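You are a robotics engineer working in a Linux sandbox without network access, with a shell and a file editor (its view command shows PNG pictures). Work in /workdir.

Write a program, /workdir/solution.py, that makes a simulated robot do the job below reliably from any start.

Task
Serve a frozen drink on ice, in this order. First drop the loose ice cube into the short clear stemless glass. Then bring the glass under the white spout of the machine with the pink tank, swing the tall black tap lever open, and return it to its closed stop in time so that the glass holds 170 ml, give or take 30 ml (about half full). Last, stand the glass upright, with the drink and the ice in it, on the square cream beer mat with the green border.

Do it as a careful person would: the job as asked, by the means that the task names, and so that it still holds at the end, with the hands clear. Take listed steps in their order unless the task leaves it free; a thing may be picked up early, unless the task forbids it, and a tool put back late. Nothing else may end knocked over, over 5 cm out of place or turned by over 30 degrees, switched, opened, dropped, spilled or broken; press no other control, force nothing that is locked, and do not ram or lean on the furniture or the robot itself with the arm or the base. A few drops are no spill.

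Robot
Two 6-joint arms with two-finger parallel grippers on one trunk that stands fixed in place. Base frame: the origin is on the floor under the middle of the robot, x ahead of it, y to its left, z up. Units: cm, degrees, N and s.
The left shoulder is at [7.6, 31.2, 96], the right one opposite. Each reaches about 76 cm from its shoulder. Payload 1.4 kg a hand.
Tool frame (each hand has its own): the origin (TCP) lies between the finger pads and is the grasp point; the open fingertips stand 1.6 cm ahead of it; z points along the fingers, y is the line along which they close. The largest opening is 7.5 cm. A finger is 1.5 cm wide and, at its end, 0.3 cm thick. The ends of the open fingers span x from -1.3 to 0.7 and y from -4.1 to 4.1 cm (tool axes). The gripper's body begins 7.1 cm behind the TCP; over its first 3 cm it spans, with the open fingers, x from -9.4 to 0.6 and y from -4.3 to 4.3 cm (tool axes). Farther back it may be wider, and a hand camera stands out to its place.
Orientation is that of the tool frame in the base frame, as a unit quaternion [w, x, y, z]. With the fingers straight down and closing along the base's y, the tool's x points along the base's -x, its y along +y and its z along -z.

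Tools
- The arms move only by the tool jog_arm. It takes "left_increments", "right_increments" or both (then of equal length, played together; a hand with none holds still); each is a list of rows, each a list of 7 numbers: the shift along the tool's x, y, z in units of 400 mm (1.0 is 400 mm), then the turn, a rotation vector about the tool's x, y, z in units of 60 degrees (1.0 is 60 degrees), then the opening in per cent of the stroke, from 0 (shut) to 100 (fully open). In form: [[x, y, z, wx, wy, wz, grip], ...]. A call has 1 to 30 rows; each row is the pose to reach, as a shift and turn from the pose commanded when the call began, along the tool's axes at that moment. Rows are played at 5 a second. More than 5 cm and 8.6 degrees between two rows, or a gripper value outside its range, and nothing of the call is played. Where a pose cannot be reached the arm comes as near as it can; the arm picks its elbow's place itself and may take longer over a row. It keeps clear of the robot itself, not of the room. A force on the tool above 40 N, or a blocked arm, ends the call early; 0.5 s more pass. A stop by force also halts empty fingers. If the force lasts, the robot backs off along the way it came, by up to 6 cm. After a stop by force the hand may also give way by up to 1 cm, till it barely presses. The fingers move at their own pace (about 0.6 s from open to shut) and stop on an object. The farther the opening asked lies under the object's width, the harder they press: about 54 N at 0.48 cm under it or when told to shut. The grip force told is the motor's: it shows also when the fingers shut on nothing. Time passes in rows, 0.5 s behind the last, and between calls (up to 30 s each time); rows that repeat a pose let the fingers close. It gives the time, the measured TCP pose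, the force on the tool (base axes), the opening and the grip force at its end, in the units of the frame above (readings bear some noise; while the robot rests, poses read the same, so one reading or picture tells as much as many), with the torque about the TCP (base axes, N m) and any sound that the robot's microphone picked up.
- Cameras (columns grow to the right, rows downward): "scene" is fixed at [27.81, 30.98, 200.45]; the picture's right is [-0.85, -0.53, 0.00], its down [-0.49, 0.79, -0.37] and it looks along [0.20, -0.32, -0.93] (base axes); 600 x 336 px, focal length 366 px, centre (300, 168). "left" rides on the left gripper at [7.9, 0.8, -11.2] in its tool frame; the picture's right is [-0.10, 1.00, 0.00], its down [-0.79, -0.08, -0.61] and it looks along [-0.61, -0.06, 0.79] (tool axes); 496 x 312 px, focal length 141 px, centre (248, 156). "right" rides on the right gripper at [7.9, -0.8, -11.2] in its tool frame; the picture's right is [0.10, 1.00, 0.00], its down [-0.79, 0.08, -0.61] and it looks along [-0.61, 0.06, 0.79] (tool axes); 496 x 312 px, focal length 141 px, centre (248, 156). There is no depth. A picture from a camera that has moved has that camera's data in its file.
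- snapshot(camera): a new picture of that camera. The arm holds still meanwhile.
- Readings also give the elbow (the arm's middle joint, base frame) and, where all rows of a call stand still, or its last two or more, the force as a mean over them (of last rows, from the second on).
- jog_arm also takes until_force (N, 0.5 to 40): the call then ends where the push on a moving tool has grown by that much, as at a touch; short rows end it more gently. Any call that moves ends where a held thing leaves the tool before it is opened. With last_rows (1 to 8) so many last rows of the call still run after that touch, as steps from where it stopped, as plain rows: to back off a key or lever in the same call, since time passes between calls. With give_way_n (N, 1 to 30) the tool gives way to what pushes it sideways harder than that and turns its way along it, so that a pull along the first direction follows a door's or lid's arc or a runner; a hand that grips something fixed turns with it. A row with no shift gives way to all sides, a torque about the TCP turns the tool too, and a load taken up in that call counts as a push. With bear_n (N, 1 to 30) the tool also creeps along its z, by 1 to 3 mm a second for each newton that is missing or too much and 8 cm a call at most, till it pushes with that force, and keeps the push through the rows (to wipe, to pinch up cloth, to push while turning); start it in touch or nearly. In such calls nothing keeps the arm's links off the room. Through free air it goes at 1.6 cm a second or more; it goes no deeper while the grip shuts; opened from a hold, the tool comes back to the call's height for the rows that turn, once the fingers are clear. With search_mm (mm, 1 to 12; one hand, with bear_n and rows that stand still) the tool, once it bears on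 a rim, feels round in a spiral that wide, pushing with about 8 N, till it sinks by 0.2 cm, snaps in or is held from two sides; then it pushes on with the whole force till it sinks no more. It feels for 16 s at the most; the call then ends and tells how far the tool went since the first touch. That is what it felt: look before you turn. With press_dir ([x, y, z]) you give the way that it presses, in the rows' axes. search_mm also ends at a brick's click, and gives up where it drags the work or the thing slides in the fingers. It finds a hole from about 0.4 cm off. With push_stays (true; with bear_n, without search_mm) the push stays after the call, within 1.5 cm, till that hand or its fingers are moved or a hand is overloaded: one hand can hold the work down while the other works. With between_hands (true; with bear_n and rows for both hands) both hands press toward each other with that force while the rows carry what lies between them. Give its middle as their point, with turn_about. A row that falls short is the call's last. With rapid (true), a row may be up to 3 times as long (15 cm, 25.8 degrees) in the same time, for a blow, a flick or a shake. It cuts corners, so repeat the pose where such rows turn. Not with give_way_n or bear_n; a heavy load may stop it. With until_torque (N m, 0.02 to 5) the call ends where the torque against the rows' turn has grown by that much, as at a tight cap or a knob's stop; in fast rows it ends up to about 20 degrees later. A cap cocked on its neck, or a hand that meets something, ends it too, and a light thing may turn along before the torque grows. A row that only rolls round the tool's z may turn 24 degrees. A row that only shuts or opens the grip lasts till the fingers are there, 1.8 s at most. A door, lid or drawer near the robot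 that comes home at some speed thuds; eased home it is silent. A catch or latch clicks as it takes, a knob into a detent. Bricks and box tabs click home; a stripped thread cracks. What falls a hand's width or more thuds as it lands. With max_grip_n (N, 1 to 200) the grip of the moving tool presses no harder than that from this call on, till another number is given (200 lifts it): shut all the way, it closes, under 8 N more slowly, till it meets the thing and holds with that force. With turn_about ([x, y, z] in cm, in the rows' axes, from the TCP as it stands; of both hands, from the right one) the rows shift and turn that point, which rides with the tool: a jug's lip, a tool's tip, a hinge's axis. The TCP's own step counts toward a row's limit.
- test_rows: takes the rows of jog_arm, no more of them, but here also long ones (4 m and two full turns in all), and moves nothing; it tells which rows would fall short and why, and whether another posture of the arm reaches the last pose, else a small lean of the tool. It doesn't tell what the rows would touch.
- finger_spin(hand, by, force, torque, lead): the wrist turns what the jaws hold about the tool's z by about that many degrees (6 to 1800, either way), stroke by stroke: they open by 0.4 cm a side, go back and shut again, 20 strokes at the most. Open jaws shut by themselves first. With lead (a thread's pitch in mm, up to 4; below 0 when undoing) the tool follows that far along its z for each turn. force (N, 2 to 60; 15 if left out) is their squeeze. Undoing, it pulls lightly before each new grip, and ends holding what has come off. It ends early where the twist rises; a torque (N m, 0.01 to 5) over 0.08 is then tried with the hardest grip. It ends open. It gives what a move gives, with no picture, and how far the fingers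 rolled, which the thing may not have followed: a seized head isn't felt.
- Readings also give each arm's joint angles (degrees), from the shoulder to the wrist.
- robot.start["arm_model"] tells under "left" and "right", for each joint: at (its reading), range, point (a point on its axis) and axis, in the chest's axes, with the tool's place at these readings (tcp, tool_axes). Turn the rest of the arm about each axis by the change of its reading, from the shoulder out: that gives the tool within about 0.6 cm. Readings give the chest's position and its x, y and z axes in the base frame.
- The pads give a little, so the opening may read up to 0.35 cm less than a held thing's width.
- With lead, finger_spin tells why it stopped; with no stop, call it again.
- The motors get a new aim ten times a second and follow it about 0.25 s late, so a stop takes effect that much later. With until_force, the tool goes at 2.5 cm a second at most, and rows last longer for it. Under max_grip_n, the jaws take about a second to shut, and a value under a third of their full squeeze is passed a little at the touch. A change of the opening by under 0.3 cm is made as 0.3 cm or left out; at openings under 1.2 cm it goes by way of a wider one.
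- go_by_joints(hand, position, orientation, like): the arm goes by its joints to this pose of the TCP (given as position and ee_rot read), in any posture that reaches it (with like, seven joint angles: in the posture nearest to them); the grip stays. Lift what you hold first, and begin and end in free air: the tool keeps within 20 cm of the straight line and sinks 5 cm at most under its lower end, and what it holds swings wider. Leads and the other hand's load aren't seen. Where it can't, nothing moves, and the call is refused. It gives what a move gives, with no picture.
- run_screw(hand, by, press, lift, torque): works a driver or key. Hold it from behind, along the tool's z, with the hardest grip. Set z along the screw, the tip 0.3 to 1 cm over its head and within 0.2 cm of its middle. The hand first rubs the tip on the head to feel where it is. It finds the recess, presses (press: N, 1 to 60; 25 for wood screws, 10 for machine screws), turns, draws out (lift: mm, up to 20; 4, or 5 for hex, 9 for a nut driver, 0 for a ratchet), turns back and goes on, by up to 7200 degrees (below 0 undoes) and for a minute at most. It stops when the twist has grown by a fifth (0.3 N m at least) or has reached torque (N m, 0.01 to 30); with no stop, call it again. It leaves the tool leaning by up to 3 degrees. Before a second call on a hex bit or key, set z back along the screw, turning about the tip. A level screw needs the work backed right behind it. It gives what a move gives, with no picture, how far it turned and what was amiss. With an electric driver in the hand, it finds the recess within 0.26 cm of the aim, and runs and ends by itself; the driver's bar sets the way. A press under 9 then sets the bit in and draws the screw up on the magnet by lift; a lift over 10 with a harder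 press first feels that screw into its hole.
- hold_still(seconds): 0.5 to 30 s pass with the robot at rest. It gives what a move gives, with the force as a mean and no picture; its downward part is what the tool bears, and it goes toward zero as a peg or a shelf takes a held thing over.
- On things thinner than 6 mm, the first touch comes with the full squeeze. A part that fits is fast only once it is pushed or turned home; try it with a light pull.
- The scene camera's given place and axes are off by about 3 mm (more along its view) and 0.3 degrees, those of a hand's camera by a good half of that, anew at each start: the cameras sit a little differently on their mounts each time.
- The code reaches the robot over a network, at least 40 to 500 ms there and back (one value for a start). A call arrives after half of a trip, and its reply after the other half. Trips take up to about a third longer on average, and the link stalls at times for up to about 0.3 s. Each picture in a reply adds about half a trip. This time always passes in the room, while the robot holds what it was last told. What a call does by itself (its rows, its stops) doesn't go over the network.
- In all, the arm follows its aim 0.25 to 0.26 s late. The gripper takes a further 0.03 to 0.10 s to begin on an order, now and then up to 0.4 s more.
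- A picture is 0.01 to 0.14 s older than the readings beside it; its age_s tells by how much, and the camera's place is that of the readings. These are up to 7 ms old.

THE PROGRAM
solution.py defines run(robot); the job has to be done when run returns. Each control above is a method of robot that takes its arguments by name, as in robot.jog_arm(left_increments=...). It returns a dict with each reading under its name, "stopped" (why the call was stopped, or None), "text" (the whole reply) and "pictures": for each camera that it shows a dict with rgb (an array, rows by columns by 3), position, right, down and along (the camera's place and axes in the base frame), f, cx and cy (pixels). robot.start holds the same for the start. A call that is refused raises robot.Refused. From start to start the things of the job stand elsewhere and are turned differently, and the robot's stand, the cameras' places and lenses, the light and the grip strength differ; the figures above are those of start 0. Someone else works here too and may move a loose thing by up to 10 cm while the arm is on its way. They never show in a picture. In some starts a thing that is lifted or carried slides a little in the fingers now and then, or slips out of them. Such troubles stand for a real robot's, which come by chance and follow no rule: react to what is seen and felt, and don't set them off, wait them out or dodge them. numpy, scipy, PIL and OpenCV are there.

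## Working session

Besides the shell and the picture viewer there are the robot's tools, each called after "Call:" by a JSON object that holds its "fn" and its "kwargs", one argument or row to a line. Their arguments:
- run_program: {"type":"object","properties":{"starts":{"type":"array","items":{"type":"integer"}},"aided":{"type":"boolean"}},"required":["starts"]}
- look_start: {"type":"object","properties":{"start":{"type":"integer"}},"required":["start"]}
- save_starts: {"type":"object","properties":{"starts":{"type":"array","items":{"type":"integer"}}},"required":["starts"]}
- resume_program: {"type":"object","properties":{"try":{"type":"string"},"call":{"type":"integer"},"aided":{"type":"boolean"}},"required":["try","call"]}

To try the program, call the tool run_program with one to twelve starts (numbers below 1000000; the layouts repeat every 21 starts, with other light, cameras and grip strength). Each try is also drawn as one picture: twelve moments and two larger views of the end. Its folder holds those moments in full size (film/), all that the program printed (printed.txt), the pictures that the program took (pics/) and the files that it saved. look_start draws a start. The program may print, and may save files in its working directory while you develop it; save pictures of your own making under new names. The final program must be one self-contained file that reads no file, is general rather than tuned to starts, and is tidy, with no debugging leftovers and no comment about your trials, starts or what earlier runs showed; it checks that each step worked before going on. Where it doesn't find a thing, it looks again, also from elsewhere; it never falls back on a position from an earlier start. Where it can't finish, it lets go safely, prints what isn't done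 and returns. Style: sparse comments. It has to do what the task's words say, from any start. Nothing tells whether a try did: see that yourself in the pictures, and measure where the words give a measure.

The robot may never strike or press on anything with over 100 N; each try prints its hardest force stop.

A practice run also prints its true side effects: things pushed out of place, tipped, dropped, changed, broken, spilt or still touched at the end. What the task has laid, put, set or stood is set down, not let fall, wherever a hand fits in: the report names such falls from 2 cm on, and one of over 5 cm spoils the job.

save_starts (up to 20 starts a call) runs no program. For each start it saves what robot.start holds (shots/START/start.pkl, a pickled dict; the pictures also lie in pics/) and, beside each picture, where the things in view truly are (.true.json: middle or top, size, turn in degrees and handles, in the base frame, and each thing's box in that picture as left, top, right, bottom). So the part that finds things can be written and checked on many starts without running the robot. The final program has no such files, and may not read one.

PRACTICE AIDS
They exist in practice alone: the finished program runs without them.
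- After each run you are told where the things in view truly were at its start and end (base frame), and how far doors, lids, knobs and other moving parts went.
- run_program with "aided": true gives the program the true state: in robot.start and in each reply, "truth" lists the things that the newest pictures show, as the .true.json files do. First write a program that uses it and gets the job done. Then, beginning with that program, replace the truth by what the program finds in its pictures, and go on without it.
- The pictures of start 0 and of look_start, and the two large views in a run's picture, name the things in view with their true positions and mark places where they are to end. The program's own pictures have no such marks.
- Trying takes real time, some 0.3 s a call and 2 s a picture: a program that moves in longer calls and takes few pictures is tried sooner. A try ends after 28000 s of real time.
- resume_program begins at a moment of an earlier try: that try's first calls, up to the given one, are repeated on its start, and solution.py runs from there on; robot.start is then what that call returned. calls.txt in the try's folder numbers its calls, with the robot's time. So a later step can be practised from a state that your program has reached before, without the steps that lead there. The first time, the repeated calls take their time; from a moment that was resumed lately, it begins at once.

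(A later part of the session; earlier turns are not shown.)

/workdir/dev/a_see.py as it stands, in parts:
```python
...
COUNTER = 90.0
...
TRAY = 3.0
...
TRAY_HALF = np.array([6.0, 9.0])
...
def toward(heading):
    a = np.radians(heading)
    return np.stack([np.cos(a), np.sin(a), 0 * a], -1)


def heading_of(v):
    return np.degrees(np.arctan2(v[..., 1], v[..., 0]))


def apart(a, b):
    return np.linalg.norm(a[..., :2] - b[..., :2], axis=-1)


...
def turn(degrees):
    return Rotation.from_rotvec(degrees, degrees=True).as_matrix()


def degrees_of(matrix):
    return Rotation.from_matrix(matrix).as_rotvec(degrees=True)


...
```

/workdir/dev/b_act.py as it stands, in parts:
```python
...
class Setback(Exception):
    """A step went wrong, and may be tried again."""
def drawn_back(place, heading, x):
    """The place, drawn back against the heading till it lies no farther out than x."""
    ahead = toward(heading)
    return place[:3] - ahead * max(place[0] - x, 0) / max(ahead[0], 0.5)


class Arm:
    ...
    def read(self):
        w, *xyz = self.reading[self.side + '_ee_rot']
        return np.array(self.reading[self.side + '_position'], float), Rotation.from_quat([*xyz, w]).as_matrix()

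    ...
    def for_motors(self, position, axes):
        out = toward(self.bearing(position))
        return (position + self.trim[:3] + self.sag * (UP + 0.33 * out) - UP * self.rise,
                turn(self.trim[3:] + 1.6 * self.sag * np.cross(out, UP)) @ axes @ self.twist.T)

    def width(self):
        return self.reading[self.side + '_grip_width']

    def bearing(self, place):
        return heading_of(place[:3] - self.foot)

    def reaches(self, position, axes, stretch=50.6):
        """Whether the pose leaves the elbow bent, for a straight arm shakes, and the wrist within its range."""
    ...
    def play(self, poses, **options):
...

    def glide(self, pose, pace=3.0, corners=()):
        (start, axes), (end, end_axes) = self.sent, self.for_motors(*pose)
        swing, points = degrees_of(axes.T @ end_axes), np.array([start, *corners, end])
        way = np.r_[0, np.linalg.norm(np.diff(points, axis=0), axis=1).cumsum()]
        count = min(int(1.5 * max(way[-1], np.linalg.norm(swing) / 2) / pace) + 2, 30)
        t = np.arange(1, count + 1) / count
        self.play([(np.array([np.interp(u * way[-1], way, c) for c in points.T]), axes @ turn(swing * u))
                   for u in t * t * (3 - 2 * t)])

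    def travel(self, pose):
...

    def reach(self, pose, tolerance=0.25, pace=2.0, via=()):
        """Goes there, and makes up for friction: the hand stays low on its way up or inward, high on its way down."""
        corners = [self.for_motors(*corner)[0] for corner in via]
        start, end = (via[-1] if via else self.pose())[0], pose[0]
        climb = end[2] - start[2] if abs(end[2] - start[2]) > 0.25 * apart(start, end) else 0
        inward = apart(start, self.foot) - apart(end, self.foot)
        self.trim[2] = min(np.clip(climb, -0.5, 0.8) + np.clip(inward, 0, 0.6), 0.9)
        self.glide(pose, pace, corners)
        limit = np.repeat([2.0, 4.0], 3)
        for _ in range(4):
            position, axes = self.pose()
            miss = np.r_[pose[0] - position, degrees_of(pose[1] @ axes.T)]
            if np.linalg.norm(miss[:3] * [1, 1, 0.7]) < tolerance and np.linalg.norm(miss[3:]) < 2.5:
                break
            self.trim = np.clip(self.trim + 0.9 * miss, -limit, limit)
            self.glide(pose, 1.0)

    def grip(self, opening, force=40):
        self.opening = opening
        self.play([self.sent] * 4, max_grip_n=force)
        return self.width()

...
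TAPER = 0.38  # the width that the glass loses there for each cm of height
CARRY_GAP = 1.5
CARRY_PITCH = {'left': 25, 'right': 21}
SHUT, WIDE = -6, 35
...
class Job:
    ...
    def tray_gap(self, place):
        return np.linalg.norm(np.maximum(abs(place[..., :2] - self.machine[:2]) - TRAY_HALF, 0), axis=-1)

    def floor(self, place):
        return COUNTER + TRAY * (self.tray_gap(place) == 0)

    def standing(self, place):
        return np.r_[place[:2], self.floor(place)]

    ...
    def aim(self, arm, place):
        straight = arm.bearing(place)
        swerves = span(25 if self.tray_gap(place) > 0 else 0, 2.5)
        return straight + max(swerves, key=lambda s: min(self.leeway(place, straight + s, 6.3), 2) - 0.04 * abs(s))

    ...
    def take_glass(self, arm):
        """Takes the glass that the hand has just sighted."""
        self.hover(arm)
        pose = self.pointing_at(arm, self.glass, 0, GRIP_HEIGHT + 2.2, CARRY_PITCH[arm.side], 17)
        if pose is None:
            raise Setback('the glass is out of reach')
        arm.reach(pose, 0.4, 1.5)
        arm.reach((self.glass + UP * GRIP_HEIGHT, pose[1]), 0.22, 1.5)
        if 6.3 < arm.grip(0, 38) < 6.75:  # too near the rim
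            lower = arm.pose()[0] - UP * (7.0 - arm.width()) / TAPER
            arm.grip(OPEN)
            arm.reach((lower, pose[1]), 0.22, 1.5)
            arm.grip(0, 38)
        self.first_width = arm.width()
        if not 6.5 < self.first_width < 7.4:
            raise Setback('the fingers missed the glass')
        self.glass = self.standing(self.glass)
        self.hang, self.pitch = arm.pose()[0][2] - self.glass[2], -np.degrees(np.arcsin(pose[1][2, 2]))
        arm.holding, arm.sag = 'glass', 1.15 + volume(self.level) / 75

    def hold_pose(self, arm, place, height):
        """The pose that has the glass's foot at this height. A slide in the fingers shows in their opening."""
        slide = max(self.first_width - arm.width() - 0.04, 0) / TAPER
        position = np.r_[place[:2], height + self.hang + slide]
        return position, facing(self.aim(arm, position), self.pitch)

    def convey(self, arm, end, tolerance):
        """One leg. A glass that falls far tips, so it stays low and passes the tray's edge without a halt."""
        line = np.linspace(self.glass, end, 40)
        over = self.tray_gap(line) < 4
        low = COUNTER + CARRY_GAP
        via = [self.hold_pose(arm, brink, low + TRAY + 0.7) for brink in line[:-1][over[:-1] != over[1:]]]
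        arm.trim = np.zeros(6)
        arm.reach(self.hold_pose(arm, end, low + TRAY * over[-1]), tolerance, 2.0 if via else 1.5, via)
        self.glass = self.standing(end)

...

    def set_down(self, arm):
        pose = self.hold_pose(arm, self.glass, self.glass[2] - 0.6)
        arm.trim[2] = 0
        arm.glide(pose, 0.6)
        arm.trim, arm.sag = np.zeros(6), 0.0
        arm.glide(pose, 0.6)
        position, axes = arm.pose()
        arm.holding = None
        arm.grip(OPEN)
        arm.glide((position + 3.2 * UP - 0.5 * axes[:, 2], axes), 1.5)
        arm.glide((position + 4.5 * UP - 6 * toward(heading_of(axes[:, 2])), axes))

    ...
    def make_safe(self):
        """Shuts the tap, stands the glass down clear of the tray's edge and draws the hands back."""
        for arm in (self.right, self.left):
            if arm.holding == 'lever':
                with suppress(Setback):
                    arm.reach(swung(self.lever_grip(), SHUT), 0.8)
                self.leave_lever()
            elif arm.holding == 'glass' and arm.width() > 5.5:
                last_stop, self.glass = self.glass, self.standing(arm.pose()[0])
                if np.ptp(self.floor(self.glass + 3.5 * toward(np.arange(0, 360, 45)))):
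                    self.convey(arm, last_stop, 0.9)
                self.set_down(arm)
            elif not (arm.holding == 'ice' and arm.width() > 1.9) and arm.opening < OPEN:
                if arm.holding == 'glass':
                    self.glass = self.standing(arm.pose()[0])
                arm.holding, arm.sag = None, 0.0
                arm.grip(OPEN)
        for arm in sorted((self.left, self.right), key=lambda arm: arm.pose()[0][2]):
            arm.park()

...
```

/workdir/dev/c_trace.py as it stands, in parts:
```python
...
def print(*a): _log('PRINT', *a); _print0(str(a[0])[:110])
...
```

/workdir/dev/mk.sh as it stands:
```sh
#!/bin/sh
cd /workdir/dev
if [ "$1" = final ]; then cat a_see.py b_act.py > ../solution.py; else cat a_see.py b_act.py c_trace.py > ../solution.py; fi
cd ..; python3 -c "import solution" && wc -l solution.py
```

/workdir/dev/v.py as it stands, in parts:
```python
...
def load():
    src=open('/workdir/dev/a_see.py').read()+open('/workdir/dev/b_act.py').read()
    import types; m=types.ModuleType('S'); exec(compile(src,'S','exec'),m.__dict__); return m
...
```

```bash
cd /workdir && cp dev/b_act.py dev/b_act.bak && python3 - <<'EOF'
p='dev/b_act.py'
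s=open(p).read()
def sub(old,new):
    global s
    assert s.count(old)==1,(s.count(old),old)
    s=s.replace(old,new)
sub('''    def glide(self, pose, pace=3.0, corners=()):
        (start, axes), (end, end_axes) = self.sent, self.for_motors(*pose)
        swing, points = degrees_of(axes.T @ end_axes), np.array([start, *corners, end])
        way = np.r_[0, np.linalg.norm(np.diff(points, axis=0), axis=1).cumsum()]
        count = min(int(1.5 * max(way[-1], np.linalg.norm(swing) / 2) / pace) + 2, 30)
        t = np.arange(1, count + 1) / count
        self.play([(np.array([np.interp(u * way[-1], way, c) for c in points.T]), axes @ turn(swing * u))
                   for u in t * t * (3 - 2 * t)])
''','''    def glide(self, pose, pace=3.0):
        (start, axes), (end, end_axes) = self.sent, self.for_motors(*pose)
        swing = degrees_of(axes.T @ end_axes)
        count = min(int(1.5 * max(np.linalg.norm(end - start), np.linalg.norm(swing) / 2) / pace) + 2, 30)
        t = np.arange(1, count + 1) / count
        self.play([(start + (end - start) * u, axes @ turn(swing * u)) for u in t * t * (3 - 2 * t)])
''')
sub('''    def reach(self, pose, tolerance=0.25, pace=2.0, via=()):
        """Goes there, and makes up for friction: the hand stays low on its way up or inward, high on its way down."""
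        corners = [self.for_motors(*corner)[0] for corner in via]
        start, end = (via[-1] if via else self.pose())[0], pose[0]
        climb = end[2] - start[2] if abs(end[2] - start[2]) > 0.25 * apart(start, end) else 0
        inward = apart(start, self.foot) - apart(end, self.foot)
        self.trim[2] = min(np.clip(climb, -0.5, 0.8) + np.clip(inward, 0, 0.6), 0.9)
        self.glide(pose, pace, corners)
        limit = np.repeat([2.0, 4.0], 3)
        for _ in range(4):
''','''    def ease(self, pose, pace):
        """Makes up for friction: the hand stays low on its way up or inward, high on its way down."""
        start, end = self.pose()[0], pose[0]
        climb = end[2] - start[2] if abs(end[2] - start[2]) > 0.25 * apart(start, end) else 0
        inward = apart(start, self.foot) - apart(end, self.foot)
        self.trim[2] = min(np.clip(climb, -0.5, 0.8) + np.clip(inward, 0, 0.6), 0.9)
        self.glide(pose, pace)

    def reach(self, pose, tolerance=0.25, pace=2.0):
        self.ease(pose, pace)
        limit = np.repeat([2.0, 4.0], 3)
        for _ in range(4):
''')
a=s.index('    def convey(self, arm, end, tolerance):'); b=s.index('    def set_down(self, arm):')
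s=s[:a]+'''    def convey(self, arm, end):
        """One leg, in short steps. A glass that slips out tips over unless it is low and slow."""
        line = np.linspace(self.glass, end, int(apart(self.glass, end) * 10) + 2)
        gaps = self.tray_gap(line)
        heights = COUNTER + CARRY_GAP + np.interp(gaps, [0, 0.1, 4, 5.5], [TRAY, TRAY + 0.3, TRAY + 0.3, 0])
        corners = np.flatnonzero(np.diff(np.digitize(gaps, [4, 5.5])))
        marks = np.unique([0, *corners, len(line) - 1])
        for a, b in zip(marks, marks[1:]):
            for i in np.linspace(a, b, (b - a) // 45 + 2).astype(int)[1:]:
                pose = self.hold_pose(arm, line[i], heights[i])
                arm.trim = np.zeros(6)
                arm.ease(pose, CARRY_PACE)
                arm.sag += np.clip(0.5 * (pose[0] - arm.pose()[0])[2], -0.3, 0.5)
                if not self.astride(line[i]):
                    self.glass = self.standing(line[i])
                    if arm.width() < 6.4:
                        raise Setback('the glass slips')

    def carry(self, arm, place):
        """Keeps the tall fingers in front of the spout and the machine."""
        lane = self.machine[0] - 4
        stops = [drawn_back(end, self.aim(arm, end), lane if end[1] < self.machine[1] + 25 else np.inf)
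                 for end in (self.glass, place)]
        if (self.tray_gap(self.glass) == 0) != (self.tray_gap(place) == 0):
            stops.insert(1, np.array([lane, self.machine[1] + TRAY_HALF[1] + 5.5, 0]))
        arm.trim = np.zeros(6)
        arm.reach(self.hold_pose(arm, self.glass, self.glass[2] + CARRY_GAP), 0.5, 1.0)
        for end in stops:
            if min(apart(end, self.glass), apart(end, place)) > 1:
                self.convey(arm, end)
        self.convey(arm, place)
        arm.reach(self.hold_pose(arm, place, self.floor(place) + 1.0), 0.4, CARRY_PACE)

'''+s[b:]
sub('''    def standing(self, place):''','''    def astride(self, place):
        """Whether a glass there is too near the tray's edge to be stood down."""
        return np.ptp(self.floor(place + toward(np.arange(0, 360, 90)) * (4.5 if self.tray_gap(place) else 1.5))) > 0

    def standing(self, place):''')
sub('''                last_stop, self.glass = self.glass, self.standing(arm.pose()[0])
                if np.ptp(self.floor(self.glass + 3.5 * toward(np.arange(0, 360, 45)))):
                    self.convey(arm, last_stop, 0.9)
                self.set_down(arm)
''','''                last_stop, self.glass = self.glass, self.standing(arm.pose()[0])
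                if self.astride(self.glass):
                    self.convey(arm, last_stop)
                self.set_down(arm)
''')
s=s.replace('arm.grip(0, 38)','arm.grip(0, GLASS_SQUEEZE)')
sub('if 6.3 < arm.grip(0, GLASS_SQUEEZE) < 6.75:','if 6.3 < arm.grip(0, GLASS_SQUEEZE) < 6.8:')
sub('(7.0 - arm.width()) / TAPER','(7.05 - arm.width()) / TAPER')
sub('CARRY_GAP = 1.5\n','GLASS_SQUEEZE = 14  # a harder one shoots the tapered glass out, should it slip\nCARRY_GAP = 1.5\nCARRY_PACE = 0.6\n')
open(p,'w').write(s)
EOF
grep -n "def floor" -B4 -A10 dev/b_act.py
```

```text
256-
257-    def tray_gap(self, place):
258-        return np.linalg.norm(np.maximum(abs(place[..., :2] - self.machine[:2]) - TRAY_HALF, 0), axis=-1)
259-
260:    def floor(self, place):
261-        return COUNTER + TRAY * (self.tray_gap(place) == 0)
262-
263-    def astride(self, place):
264-        """Whether a glass there is too near the tray's edge to be stood down."""
265-        return np.ptp(self.floor(place + toward(np.arange(0, 360, 90)) * (4.5 if self.tray_gap(place) else 1.5))) > 0
266-
267-    def standing(self, place):
268-        return np.r_[place[:2], self.floor(place)]
269-
270-    def leeway(self, place, heading, half_width):
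```

```bash
cd /workdir && python3 - <<'EOF'
p='dev/b_act.py'
s=open(p).read()
def sub(old,new):
    global s
    assert s.count(old)==1,(s.count(old),old)
    s=s.replace(old,new)
sub('''    def reach(self, pose, tolerance=0.25, pace=2.0):
        self.ease(pose, pace)
        limit = np.repeat([2.0, 4.0], 3)
''','''    def reach(self, pose, tolerance=0.25, pace=2.0):
        self.ease(pose, pace)
        self.settle(pose, tolerance)

    def settle(self, pose, tolerance):
        limit = np.repeat([2.0, 4.0], 3)
''')
a=s.index('    def tray_gap(self, place):'); b=s.index('    def standing(self, place):')
s=s[:a]+'''    def tray_gap(self, place):
        """The distance from the drip tray's edge; below 0 on the tray."""
        beyond = abs(place[..., :2] - self.machine[:2]) - TRAY_HALF
        return np.linalg.norm(np.maximum(beyond, 0), axis=-1) + np.minimum(beyond.max(-1), 0)

    def floor(self, place):
        return COUNTER + TRAY * (self.tray_gap(place) < 0)

    def astride(self, place):
        """Whether a glass there is too near the tray's edge to be stood down."""
        return -1.5 < self.tray_gap(place) < BRINK

'''+s[b:]
a=s.index('    def convey(self, arm, end):'); b=s.index('    def set_down(self, arm):')
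s=s[:a]+'''    def carry_pose(self, arm, place):
        return self.hold_pose(arm, place, COUNTER + CARRY_GAP + TRAY * (self.tray_gap(place) < BRINK))

    def convey(self, arm, end):
        """One leg, in short steps. A glass that slips out tips over unless it is low and slow."""
        line = np.linspace(self.glass, end, int(apart(self.glass, end) * 10) + 2)
        high = self.tray_gap(line) < BRINK
        brinks = np.flatnonzero(np.diff(high))
        marks = np.unique([0, *(brinks + high[brinks + 1]), len(line) - 1])
        for first, last in zip(marks, marks[1:]):
            for place in np.linspace(line[first], line[last], (last - first) // 45 + 2)[1:]:
                pose = self.carry_pose(arm, place)
                arm.trim = np.zeros(6)
                arm.ease(pose, CARRY_PACE)
                arm.sag += np.clip(0.5 * (pose[0] - arm.pose()[0])[2], -0.3, 0.5)
                if not self.astride(place):
                    self.glass = self.standing(place)
                    if arm.width() < 6.4:
                        raise Setback('the glass slips')
        self.glass = self.standing(end)

    def carry(self, arm, place):
        """Keeps the tall fingers in front of the spout and the machine."""
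        lane = self.machine[0] - 4
        stops = [drawn_back(end, self.aim(arm, end), lane if end[1] < self.machine[1] + 25 else np.inf)
                 for end in (self.glass, place)]
        if self.floor(self.glass) != self.floor(place):
            stops.insert(1, np.array([lane, self.machine[1] + TRAY_HALF[1] + BRINK + 2, 0]))
        arm.trim = np.zeros(6)
        arm.reach(self.carry_pose(arm, self.glass), 0.5, 1.0)
        for end in stops:
            if min(apart(end, self.glass), apart(end, place)) > 1:
                self.convey(arm, end)
        self.convey(arm, place)
        arm.settle(self.carry_pose(arm, place), 0.4)

'''+s[b:]
sub('CARRY_PACE = 0.6\n','CARRY_PACE = 0.6\nBRINK = 4.0  # nearer to the tray than this, the glass has to be over its top\n')
open(p,'w').write(s)
EOF
grep -n "tray_gap" dev/b_act.py; sh dev/mk.sh
```

```text
261:    def tray_gap(self, place):
267:        return COUNTER + TRAY * (self.tray_gap(place) < 0)
271:        return -1.5 < self.tray_gap(place) < BRINK
288:        swerves = span(25 if self.tray_gap(place) > 0 else 0, 2.5)
386:            stance = (12, 16, 28, 24) if self.tray_gap(expected) < 3 else (10, 18, 40, 20)
400:        steep = self.pointing_at(arm, glass, 1.5, 12.3, 37, 26) if self.tray_gap(glass) >= 3 else None
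454:        return self.hold_pose(arm, place, COUNTER + CARRY_GAP + TRAY * (self.tray_gap(place) < BRINK))
459:        high = self.tray_gap(line) < BRINK
511:        cost += 5 * np.maximum(7 - self.tray_gap(places), 0) + 3 * np.maximum(13 - apart(places, avoid), 0)
1279 solution.py
```

```bash
cd /workdir && sh dev/mk.sh final && cat > dev/t3.py <<'EOF'
import sys; sys.path.insert(0,'/workdir')
import numpy as np, solution as S
np.set_printoptions(precision=1,suppress=True,linewidth=200)
class R:
    start={'left_position':[30,50,90],'left_ee_rot':[0,0,1,0],'right_position':[30,-30,90],'right_ee_rot':[0,0,1,0],'left_grip_width':7,'right_grip_width':7}
def go(side,m,a,b):
    j=S.Job(R); j.machine=np.array([*m,90.]); j.bottle=np.array([m[0]-7,m[1]+74,90.]); arm=getattr(j,side)
    j.glass=j.standing(np.array([*a,0.])); j.hang=7.4; j.first_width=7; j.pitch=S.CARRY_PITCH[side]
    out=[]
    def play(poses,**k):
        arm.sent=poses[-1]
    def ease(pose,pace):
        arm.pose=lambda:pose
        out.append('%.0f,%.0f,%.1f/%.0f(%+.0f)%s'%(*(pose[0]-j.machine-[0,0,7.4]),S.heading_of(pose[1][:,2]),S.heading_of(pose[1][:,2])-arm.bearing(pose[0]),'' if arm.reaches(*pose) else '!'))
    arm.ease=ease
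    j.carry(arm,np.array([*b,90.])); print(side,m,a,b,'\n  ',' '.join(out))
go('right',(62,-29),(57.7,-10.6),(61.6,-29))
go('right',(67,-34),(69,-12.5),(66.6,-34))
go('right',(62,-34),(69.3,-12.5),(53,-6))
go('right',(62,-34),(61.6,-34),(60.4,3.4))
go('right',(62,-19),(61.6,-19),(64.8,1))
go('right',(67,-19),(66.6,-19),(59,5))
go('right',(62,-19),(55,15.5),(61.6,-19))
go('left',(62,-19),(54,0),(69.4,18))
go('left',(62,-24),(54,0),(57.5,22.4))
go('right',(62,-24),(51,-18),(61.6,-24))
go('right',(62,-24),(58,-20),(61.6,-24))
EOF
python3 dev/t3.py; sh dev/mk.sh
```

```text
1210 solution.py
right (62, -29) (57.7, -10.6) (61.6, -29) 
   -4,18,1.5/21(+0) -4,15,1.5/17(+0) -4,13,4.5/15(-0) -4,9,4.5/10(+0) -4,4,4.5/6(-0) -4,-0,4.5/1(+0) -0,0,4.5/1(+0)
right (67, -34) (69, -12.5) (66.6, -34) 
   2,22,1.5/16(+0) -1,21,1.5/16(+0) -4,20,1.5/16(+0) -4,17,1.5/13(+0) -4,15,1.5/11(+0) -4,13,4.5/9(+0) -4,9,4.5/5(+0) -4,4,4.5/0(+0) -4,0,4.5/-4(+0) -0,0,4.5/-4(+0)
right (62, -34) (69.3, -12.5) (53, -6) 
   7,22,1.5/15(+0) 4,20,1.5/15(+0) -0,19,1.5/15(+0) -4,18,1.5/15(+0) -6,22,1.5/19(+0) -7,25,1.5/23(+0) -9,28,1.5/27(+0)
right (62, -34) (61.6, -34) (60.4, 3.4) 
   -0,0,4.5/-4(+0) -4,0,4.5/-4(+0) -4,4,4.5/1(+0) -4,9,4.5/5(+0) -4,13,4.5/10(+0) -4,15,1.5/12(+0) -4,19,1.5/16(+0) -3,22,1.5/19(+0) -3,26,1.5/23(+0) -2,30,1.5/26(+0) -2,34,1.5/29(+0) -2,37,1.5/32(+0)
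right (62, -19) (61.6, -19) (64.8, 1) 
   -0,0,4.5/11(+0) -4,-1,4.5/11(+0) -4,3,4.5/15(+0) -4,6,4.5/18(+0) -4,10,4.5/22(+0) -4,13,4.5/25(+0) -4,15,1.5/27(+0) -4,16,1.5/28(+0) -1,18,1.5/28(+0) 3,20,1.5/28(+0)
right (67, -19) (66.6, -19) (59, 5) 
   -0,0,4.5/10(+0) -4,-1,4.5/10(+0) -4,3,4.5/14(+0) -4,6,4.5/17(+0) -4,10,4.5/20(+0) -4,13,4.5/23(+0) -4,15,1.5/25(-0) -5,18,1.5/28(+0) -7,21,1.5/30(+0) -8,24,1.5/33(+0)
right (62, -19) (55, 15.5) (61.6, -19) 
   -7,34,1.5/43(+0) -6,31,1.5/40(+0) -6,27,1.5/37(+0) -5,23,1.5/34(+0) -5,19,1.5/30(+0) -4,15,1.5/27(+0) -4,13,4.5/25(+0) -4,10,4.5/22(+0) -4,6,4.5/18(+0) -4,3,4.5/15(+0) -4,-1,4.5/11(+0) -0,0,4.5/11(+0)
left (62, -19) (54, 0) (69.4, 18) 
   -8,19,1.5/-32(+0) -5,22,1.5/-28(+0) -3,25,1.5/-24(-0) -0,28,1.5/-21(+0) 2,31,1.5/-17(+0) 5,34,1.5/-14(-0) 7,37,1.5/-11(+0)
left (62, -24) (54, 0) (57.5, 22.4) 
   -8,24,1.5/-32(+0) -7,28,1.5/-28(+0) -7,31,1.5/-25(+0) -6,35,1.5/-21(+0) -6,39,1.5/-17(+0) -5,43,1.5/-13(-0) -4,46,1.5/-8(+0)
right (62, -24) (51, -18) (61.6, -24) 
   -11,6,1.5/15(+0) -10,7,4.5/16(+0) -8,10,4.5/19(+0) -6,13,4.5/21(+0) -4,15,1.5/22(+0) -4,13,4.5/20(+0) -4,8,4.5/16(+0) -4,4,4.5/11(+0) -4,-0,4.5/6(+0) -0,0,4.5/6(+0)
right (62, -24) (58, -20) (61.6, -24) 
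   -4,4,4.5/11(+0) -4,-0,4.5/6(+0) -0,0,4.5/6(+0)
1279 solution.py
```

Call:
{"fn": "run_program", "kwargs": {
  "starts": [130,122,132,133,134,135],
  "aided": true
}}

```text
start 130: the program ran to its end; ended at 420 s after 257 calls; force stops 0; side effects: none; picture: runs/045_start130/film.png
truly, at the start (base frame, cm): ice cube middle [62.6, 27.1, 91.2], turned 142.0 degrees; juice glass middle [55.1, 15.5, 94.6], turned -145.0 degrees; beer mat middle [69.4, 18.1, 90.1], turned 105.0 degrees; wine valve stopper middle [60.1, 43.0, 91.5], turned 90.0 degrees; finished riesling bottle middle [55.0, 55.0, 105.1], turned -90.0 degrees; wine valve stopper middle [70.1, 43.0, 91.5], turned 90.0 degrees; frozen drink machine stir switch middle [66.3, -11.5, 109.4], turned to -20.0 degrees (shut -20.0, open 20.0); cup cabinet top drawer middle [63.5, -55.0, 69.2], slid to 0.0 (shut 0.0, open 38.0); lid middle [55.0, 55.0, 119.5], turned -90.0 degrees; mixer cabinet left door middle [48.9, 38.7, 47.0], turned to 0.0 degrees (shut 0.0, open 100.0); frozen drink tap middle [59.2, -19.0, 126.5], turned to -0.0 degrees (shut 0.0, open 35.0)
truly, at the end (base frame, cm): juice glass middle [69.9, 18.1, 94.8], turned -143.0 degrees; beer mat middle [69.7, 18.0, 90.1], turned 105.0 degrees; lid middle [55.0, 55.0, 119.5], turned -90.0 degrees; finished riesling bottle middle [55.0, 55.0, 105.1], turned -90.0 degrees; frozen drink tap middle [59.2, -19.0, 126.5], turned to -0.0 degrees (shut 0.0, open 35.0); frozen drink machine chill switch middle [66.3, -26.5, 109.4], turned to -20.0 degrees (shut -20.0, open 20.0); wine dispenser red wine button middle [67.3, -45.5, 113.8], slid to -0.0 (shut 0.0, open 0.3); frozen drink machine stir switch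 middle [66.3, -11.5, 109.4], turned to -20.0 degrees (shut -20.0, open 20.0); wine valve stopper middle [70.1, 43.0, 91.5], turned 90.0 degrees
truly, parts that move: frozen drink machine stir switch turns from -20 (shut) to 20 (open) degrees: -20 at the start, -20 to -20 on the way, -20 at the end; cup cabinet top drawer slides from 0 (shut) to 380 (open) mm: 0 at the start, 0 to 0 on the way, 0 at the end; mixer cabinet left door turns from 0 (shut) to 100 (open) degrees: 0 at the start, 0 to 0 on the way, 0 at the end; frozen drink tap turns from 0 (shut) to 35 (open) degrees: -0 at the start, -0 to 31.2 on the way, -0 at the end; frozen drink machine chill switch turns from -20 (shut) to 20 (open) degrees: -20 at the start, -20 to -20 on the way, -20 at the end; wine dispenser size dial turns from 0 (shut) to 120 (open) degrees: 60 at the start, 60 to 60 on the way, 60 at the end; wine dispenser red wine button slides from 0 (shut) to 3 (open) mm: -0 at the start, -0 to -0 on the way, -0 at the end; glass froster frost button slides from 0 (shut) to 3 (open) mm: -0 at the start, -0 to -0 on the way, -0 at the end
Setback: the right arm stopped in row 11 (right hand): the held thing left the tool; the commanded pose is now
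Setback: the right arm stopped in row 11 (right hand): the held thing left the tool; the commanded pose is now
Served about 168 ml on ice.

start 122: the program ran to its end; ended at 293 s after 169 calls; force stops 0; side effects: none; picture: runs/045_start122/film.png
truly, at the start (base frame, cm): ice cube middle [57.8, 19.4, 91.2], turned -9.0 degrees; juice glass middle [57.7, -10.6, 94.6], turned -96.0 degrees; beer mat middle [51.9, 3.3, 90.1], turned -133.0 degrees; wine valve stopper middle [51.1, 33.0, 91.5], turned 90.0 degrees; wine valve stopper middle [61.1, 33.0, 91.5], turned 90.0 degrees; finished riesling bottle middle [55.0, 45.0, 105.1], turned -90.0 degrees; frozen drink machine chill switch middle [66.3, -36.5, 109.4], turned to -20.0 degrees (shut -20.0, open 20.0); lid middle [55.0, 45.0, 119.5], turned -90.0 degrees; tongs middle [55.5, 65.3, 91.5], turned 100.0 degrees; mixer cabinet left door middle [48.9, 28.7, 47.0], turned to 0.0 degrees (shut 0.0, open 100.0); frozen drink tap middle [59.2, -29.0, 126.5], turned to -0.0 degrees (shut 0.0, open 35.0)
truly, at the end (base frame, cm): juice glass middle [52.4, 3.6, 94.8], turned -80.0 degrees; beer mat middle [52.0, 3.4, 90.1], turned -133.0 degrees; lid middle [55.0, 45.0, 119.5], turned -90.0 degrees; finished riesling bottle middle [55.0, 45.0, 105.1], turned -90.0 degrees; wine valve stopper middle [51.1, 33.0, 91.5], turned 90.0 degrees; frozen drink tap middle [59.2, -29.0, 126.5], turned to -0.0 degrees (shut 0.0, open 35.0); frozen drink machine chill switch middle [66.3, -36.5, 109.4], turned to -20.0 degrees (shut -20.0, open 20.0); wine valve stopper middle [61.1, 33.0, 91.5], turned 90.0 degrees; tongs middle [55.5, 65.3, 91.5], turned 100.0 degrees; glass froster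 frost button middle [77.1, 41.0, 115.2], slid to -0.0 (shut 0.0, open 0.3)
truly, parts that move: frozen drink machine chill switch turns from -20 (shut) to 20 (open) degrees: -20 at the start, -20 to -20 on the way, -20 at the end; mixer cabinet left door turns from 0 (shut) to 100 (open) degrees: 0 at the start, 0 to 0 on the way, 0 at the end; frozen drink tap turns from 0 (shut) to 35 (open) degrees: -0 at the start, -0 to 32.7 on the way, -0 at the end; glass froster frost button slides from 0 (shut) to 3 (open) mm: -0 at the start, -0 to -0 on the way, -0 at the end; frozen drink machine stir switch turns from -20 (shut) to 20 (open) degrees: -20 at the start, -20 to -20 on the way, -20 at the end; wine dispenser red wine button slides from 0 (shut) to 3 (open) mm: -0 at the start, -0 to -0 on the way, -0 at the end; soda carbonator head slides from 0 (shut) to 40 (open) mm: 1.2 at the start, 1.2 to 1.2 on the way, 1.2 at the end
Served about 164 ml on ice.

start 132: the program ran to its end; ended at 355 s after 203 calls; force stops 0; side effects: none; picture: runs/045_start132/film.png
truly, at the start (base frame, cm): ice cube middle [54.1, 10.6, 91.2], turned 45.0 degrees; juice glass middle [54.8, 3.1, 94.6], turned -91.0 degrees; beer mat middle [67.7, 10.6, 90.1], turned -89.0 degrees; wine valve stopper middle [56.0, 28.4, 91.5], turned 90.0 degrees; finished riesling bottle middle [55.0, 45.0, 105.1], turned -90.0 degrees; wine valve stopper middle [66.0, 28.4, 91.5], turned 90.0 degrees; frozen drink machine stir switch middle [66.3, -21.5, 109.4], turned to -20.0 degrees (shut -20.0, open 20.0); lid middle [55.0, 45.0, 119.5], turned -90.0 degrees; tongs middle [55.5, 65.3, 91.5], turned 100.0 degrees; mixer cabinet left door middle [48.9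, 28.7, 47.0], turned to 0.0 degrees (shut 0.0, open 100.0); frozen drink tap middle [59.2, -29.0, 126.5], turned to -0.0 degrees (shut 0.0, open 35.0)
truly, at the end (base frame, cm): juice glass middle [67.9, 10.1, 94.8], turned -78.0 degrees; beer mat middle [68.0, 10.5, 90.1], turned -89.0 degrees; lid middle [55.0, 45.0, 119.5], turned -90.0 degrees; finished riesling bottle middle [55.0, 45.0, 105.1], turned -90.0 degrees; frozen drink tap middle [59.2, -29.0, 126.5], turned to -0.0 degrees (shut 0.0, open 35.0); wine valve stopper middle [56.0, 28.4, 91.5], turned 90.0 degrees; frozen drink machine chill switch middle [66.3, -36.5, 109.4], turned to -20.0 degrees (shut -20.0, open 20.0); frozen drink machine stir switch middle [66.3, -21.5, 109.4], turned to -20.0 degrees (shut -20.0, open 20.0); wine valve stopper middle [66.0, 28.4, 91.5], turned 90.0 degrees; wine dispenser red wine button middle [67.3, -55.5, 113.8], slid to -0.0 (shut 0.0, open 0.3)
truly, parts that move: frozen drink machine stir switch turns from -20 (shut) to 20 (open) degrees: -20 at the start, -20 to -20 on the way, -20 at the end; mixer cabinet left door turns from 0 (shut) to 100 (open) degrees: 0 at the start, 0 to 0 on the way, 0 at the end; frozen drink tap turns from 0 (shut) to 35 (open) degrees: -0 at the start, -0 to 33.9 on the way, -0 at the end; frozen drink machine chill switch turns from -20 (shut) to 20 (open) degrees: -20 at the start, -20 to -20 on the way, -20 at the end; wine dispenser red wine button slides from 0 (shut) to 3 (open) mm: -0 at the start, -0 to -0 on the way, -0 at the end; soda carbonator head slides from 0 (shut) to 40 (open) mm: 1.2 at the start, 1.2 to 1.2 on the way, 1.2 at the end; glass froster frost button slides from 0 (shut) to 3 (open) mm: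 -0 at the start, -0 to -0 on the way, -0 at the end; wine vacuum pump head slides from 0 (shut) to 40 (open) mm: 0.2 at the start, 0.2 to 0.2 on the way, 0.2 at the end
Served about 166 ml on ice.

start 133: the program ran to its end; ended at 362 s after 214 calls; force stops 0; side effects: none; picture: runs/045_start133/film.png
truly, at the start (base frame, cm): ice cube middle [50.5, 21.2, 91.2], turned 78.0 degrees; juice glass middle [54.3, 1.6, 94.6], turned 22.0 degrees; beer mat middle [67.4, 18.1, 90.1], turned 177.0 degrees; wine valve stopper middle [57.4, 38.0, 91.5], turned 90.0 degrees; finished riesling bottle middle [55.0, 50.0, 105.1], turned -90.0 degrees; frozen drink machine stir switch middle [66.3, -16.5, 109.4], turned to -20.0 degrees (shut -20.0, open 20.0); lid middle [55.0, 50.0, 119.5], turned -90.0 degrees; tongs middle [55.5, 70.3, 91.5], turned 100.0 degrees; wine dispenser red wine button middle [67.3, -50.5, 113.8], slid to -0.0 (shut 0.0, open 0.3); cup cabinet top drawer middle [63.5, -60.0, 69.2], slid to 0.0 (shut 0.0, open 38.0); frozen drink tap middle [59.2, -24.0, 126.5], turned to -0.0 degrees (shut 0.0, open 35.0); mixer cabinet left door middle [48.9, 33.7, 47.0], turned to 0.0 degrees (shut 0.0, open 100.0)
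truly, at the end (base frame, cm): juice glass middle [67.6, 17.6, 94.8], turned 38.0 degrees; beer mat middle [67.5, 18.1, 90.1], turned 177.0 degrees; lid middle [55.0, 50.0, 119.5], turned -90.0 degrees; finished riesling bottle middle [55.0, 50.0, 105.1], turned -90.0 degrees; wine valve stopper middle [57.4, 38.0, 91.5], turned 90.0 degrees; frozen drink tap middle [59.2, -24.0, 126.5], turned to -0.0 degrees (shut 0.0, open 35.0); frozen drink machine chill switch middle [66.3, -31.5, 109.4], turned to -20.0 degrees (shut -20.0, open 20.0); frozen drink machine stir switch middle [66.3, -16.5, 109.4], turned to -20.0 degrees (shut -20.0, open 20.0); wine dispenser red wine button middle [67.3, -50.5, 113.8], slid to -0.0 (shut 0.0, open 0.3); glass froster frost button middle [73.4, 46.0, 115.2], slid to -0.0 (shut 0.0, open 0.3)
truly, parts that move: frozen drink machine stir switch turns from -20 (shut) to 20 (open) degrees: -20 at the start, -20 to -20 on the way, -20 at the end; wine dispenser red wine button slides from 0 (shut) to 3 (open) mm: -0 at the start, -0 to -0 on the way, -0 at the end; cup cabinet top drawer slides from 0 (shut) to 380 (open) mm: 0 at the start, 0 to 0 on the way, 0 at the end; frozen drink tap turns from 0 (shut) to 35 (open) degrees: -0 at the start, -0 to 33.7 on the way, -0 at the end; mixer cabinet left door turns from 0 (shut) to 100 (open) degrees: 0 at the start, 0 to 0 on the way, 0 at the end; glass froster frost button slides from 0 (shut) to 3 (open) mm: -0 at the start, -0 to -0 on the way, -0 at the end; frozen drink machine chill switch turns from -20 (shut) to 20 (open) degrees: -20 at the start, -20 to -20 on the way, -20 at the end; soda carbonator head slides from 0 (shut) to 40 (open) mm: 1.2 at the start, 1.2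 to 1.2 on the way, 1.2 at the end
Setback: the ice cube is not where it was
Served about 157 ml on ice.

start 134: the program ran to its end; ended at 457 s after 287 calls; force stops 0; side effects: none; picture: runs/045_start134/film.png
truly, at the start (base frame, cm): ice cube middle [49.0, 20.9, 91.2], turned 5.0 degrees; juice glass middle [58.0, -1.2, 94.6], turned 45.0 degrees; beer mat middle [59.1, 22.7, 90.1], turned 14.0 degrees; wine valve stopper middle [52.6, 38.0, 91.5], turned 90.0 degrees; finished riesling bottle middle [55.0, 50.0, 105.1], turned -90.0 degrees; frozen drink machine stir switch middle [66.3, -16.5, 109.4], turned to -20.0 degrees (shut -20.0, open 20.0); lid middle [55.0, 50.0, 119.5], turned -90.0 degrees; tongs middle [55.5, 70.3, 91.5], turned 100.0 degrees; mixer cabinet left door middle [48.9, 33.7, 47.0], turned to 0.0 degrees (shut 0.0, open 100.0); cup cabinet top drawer middle [63.5, -60.0, 69.2], slid to 0.0 (shut 0.0, open 38.0); frozen drink tap middle [59.2, -24.0, 126.5], turned to -0.0 degrees (shut 0.0, open 35.0)
truly, at the end (base frame, cm): juice glass middle [59.1, 22.7, 94.8], turned 72.0 degrees; beer mat middle [59.1, 22.7, 90.1], turned 14.0 degrees; wine valve stopper middle [52.6, 38.0, 91.5], turned 90.0 degrees; lid middle [55.0, 50.0, 119.5], turned -90.0 degrees; finished riesling bottle middle [55.0, 50.0, 105.1], turned -90.0 degrees; frozen drink tap middle [59.2, -24.0, 126.5], turned to -0.0 degrees (shut 0.0, open 35.0); frozen drink machine chill switch middle [66.3, -31.5, 109.4], turned to -20.0 degrees (shut -20.0, open 20.0); wine valve stopper middle [62.6, 38.0, 91.5], turned 90.0 degrees; frozen drink machine stir switch middle [66.3, -16.5, 109.4], turned to -20.0 degrees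 (shut -20.0, open 20.0); wine dispenser red wine button middle [67.3, -50.5, 113.8], slid to -0.0 (shut 0.0, open 0.3); glass froster frost button middle [78.6, 46.0, 115.2], slid to -0.0 (shut 0.0, open 0.3)
truly, parts that move: frozen drink machine stir switch turns from -20 (shut) to 20 (open) degrees: -20 at the start, -20 to -20 on the way, -20 at the end; mixer cabinet left door turns from 0 (shut) to 100 (open) degrees: 0 at the start, 0 to 0 on the way, 0 at the end; cup cabinet top drawer slides from 0 (shut) to 380 (open) mm: 0 at the start, 0 to 0 on the way, 0 at the end; frozen drink tap turns from 0 (shut) to 35 (open) degrees: -0 at the start, -0 to 30.7 on the way, -0 at the end; glass froster frost button slides from 0 (shut) to 3 (open) mm: -0 at the start, -0 to -0 on the way, -0 at the end; frozen drink machine chill switch turns from -20 (shut) to 20 (open) degrees: -20 at the start, -20 to -20 on the way, -20 at the end; wine dispenser red wine button slides from 0 (shut) to 3 (open) mm: -0 at the start, -0 to -0 on the way, -0 at the end; soda carbonator head slides from 0 (shut) to 40 (open) mm: 1.2 at the start, 1.2 to 1.2 on the way, 1.2 at the end
Setback: the left arm stopped in row 8 (left hand): the held thing left the tool; the commanded pose is now th
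Setback: the left arm stopped in row 12 (left hand): the held thing left the tool; the commanded pose is now t
Served about 175 ml on ice.

start 135: the program ran to its end; ended at 414 s after 226 calls; force stops 0; side effects: none; picture: runs/045_start135/film.png
truly, at the start (base frame, cm): ice cube middle [57.7, 38.3, 91.2], turned -94.0 degrees; juice glass middle [56.2, 0.1, 94.6], turned -133.0 degrees; beer mat middle [57.7, 13.9, 90.1], turned -36.0 degrees; wine valve stopper middle [56.0, 46.7, 91.5], turned 90.0 degrees; finished riesling bottle middle [55.0, 55.0, 105.1], turned -90.0 degrees; tongs middle [55.5, 75.3, 91.5], turned 100.0 degrees; frozen drink machine chill switch middle [66.3, -26.5, 109.4], turned to -20.0 degrees (shut -20.0, open 20.0); frozen drink machine stir switch middle [66.3, -11.5, 109.4], turned to -20.0 degrees (shut -20.0, open 20.0); lid middle [55.0, 55.0, 119.5], turned -90.0 degrees; cup cabinet top drawer middle [63.5, -55.0, 69.2], slid to 0.0 (shut 0.0, open 38.0); frozen drink tap middle [59.2, -19.0, 126.5], turned to -0.0 degrees (shut 0.0, open 35.0)
truly, at the end (base frame, cm): juice glass middle [58.4, 14.5, 94.8], turned -123.0 degrees; beer mat middle [58.0, 14.1, 90.1], turned -36.0 degrees; finished riesling bottle middle [55.0, 55.0, 105.1], turned -90.0 degrees; lid middle [55.0, 55.0, 119.5], turned -90.0 degrees; wine valve stopper middle [56.0, 46.7, 91.5], turned 90.0 degrees; frozen drink machine chill switch middle [66.3, -26.5, 109.4], turned to -20.0 degrees (shut -20.0, open 20.0); frozen drink tap middle [59.2, -19.0, 126.5], turned to -0.0 degrees (shut 0.0, open 35.0); wine dispenser red wine button middle [67.3, -45.5, 113.8], slid to -0.0 (shut 0.0, open 0.3); frozen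 drink machine stir switch middle [66.3, -11.5, 109.4], turned to -20.0 degrees (shut -20.0, open 20.0); wine valve stopper middle [66.0, 46.7, 91.5], turned 90.0 degrees; wine dispenser size dial middle [66.2, -62.0, 118.5], turned to 60.0 degrees (shut 0.0, open 120.0)
truly, parts that move: frozen drink machine chill switch turns from -20 (shut) to 20 (open) degrees: -20 at the start, -20 to -20 on the way, -20 at the end; frozen drink machine stir switch turns from -20 (shut) to 20 (open) degrees: -20 at the start, -20 to -20 on the way, -20 at the end; cup cabinet top drawer slides from 0 (shut) to 380 (open) mm: 0 at the start, 0 to 0 on the way, 0 at the end; frozen drink tap turns from 0 (shut) to 35 (open) degrees: -0 at the start, -0 to 32.1 on the way, -0 at the end; wine dispenser red wine button slides from 0 (shut) to 3 (open) mm: -0 at the start, -0 to -0 on the way, -0 at the end; wine dispenser size dial turns from 0 (shut) to 120 (open) degrees: 60 at the start, 60 to 60 on the way, 60 at the end; soda carbonator head slides from 0 (shut) to 40 (open) mm: 1.2 at the start, 1.2 to 1.2 on the way, 1.2 at the end; ice crusher crank turns from 0 (shut) to 360 (open) degrees: -0 at the start, -0 to -0 on the way, -0 at the end
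Setback: the right arm stopped in row 8 (right hand): the held thing left the tool; the commanded pose is now 
Setback: the right arm stopped in row 9 (right hand): the held thing left the tool; the commanded pose is now 
Served about 171 ml on ice.
```

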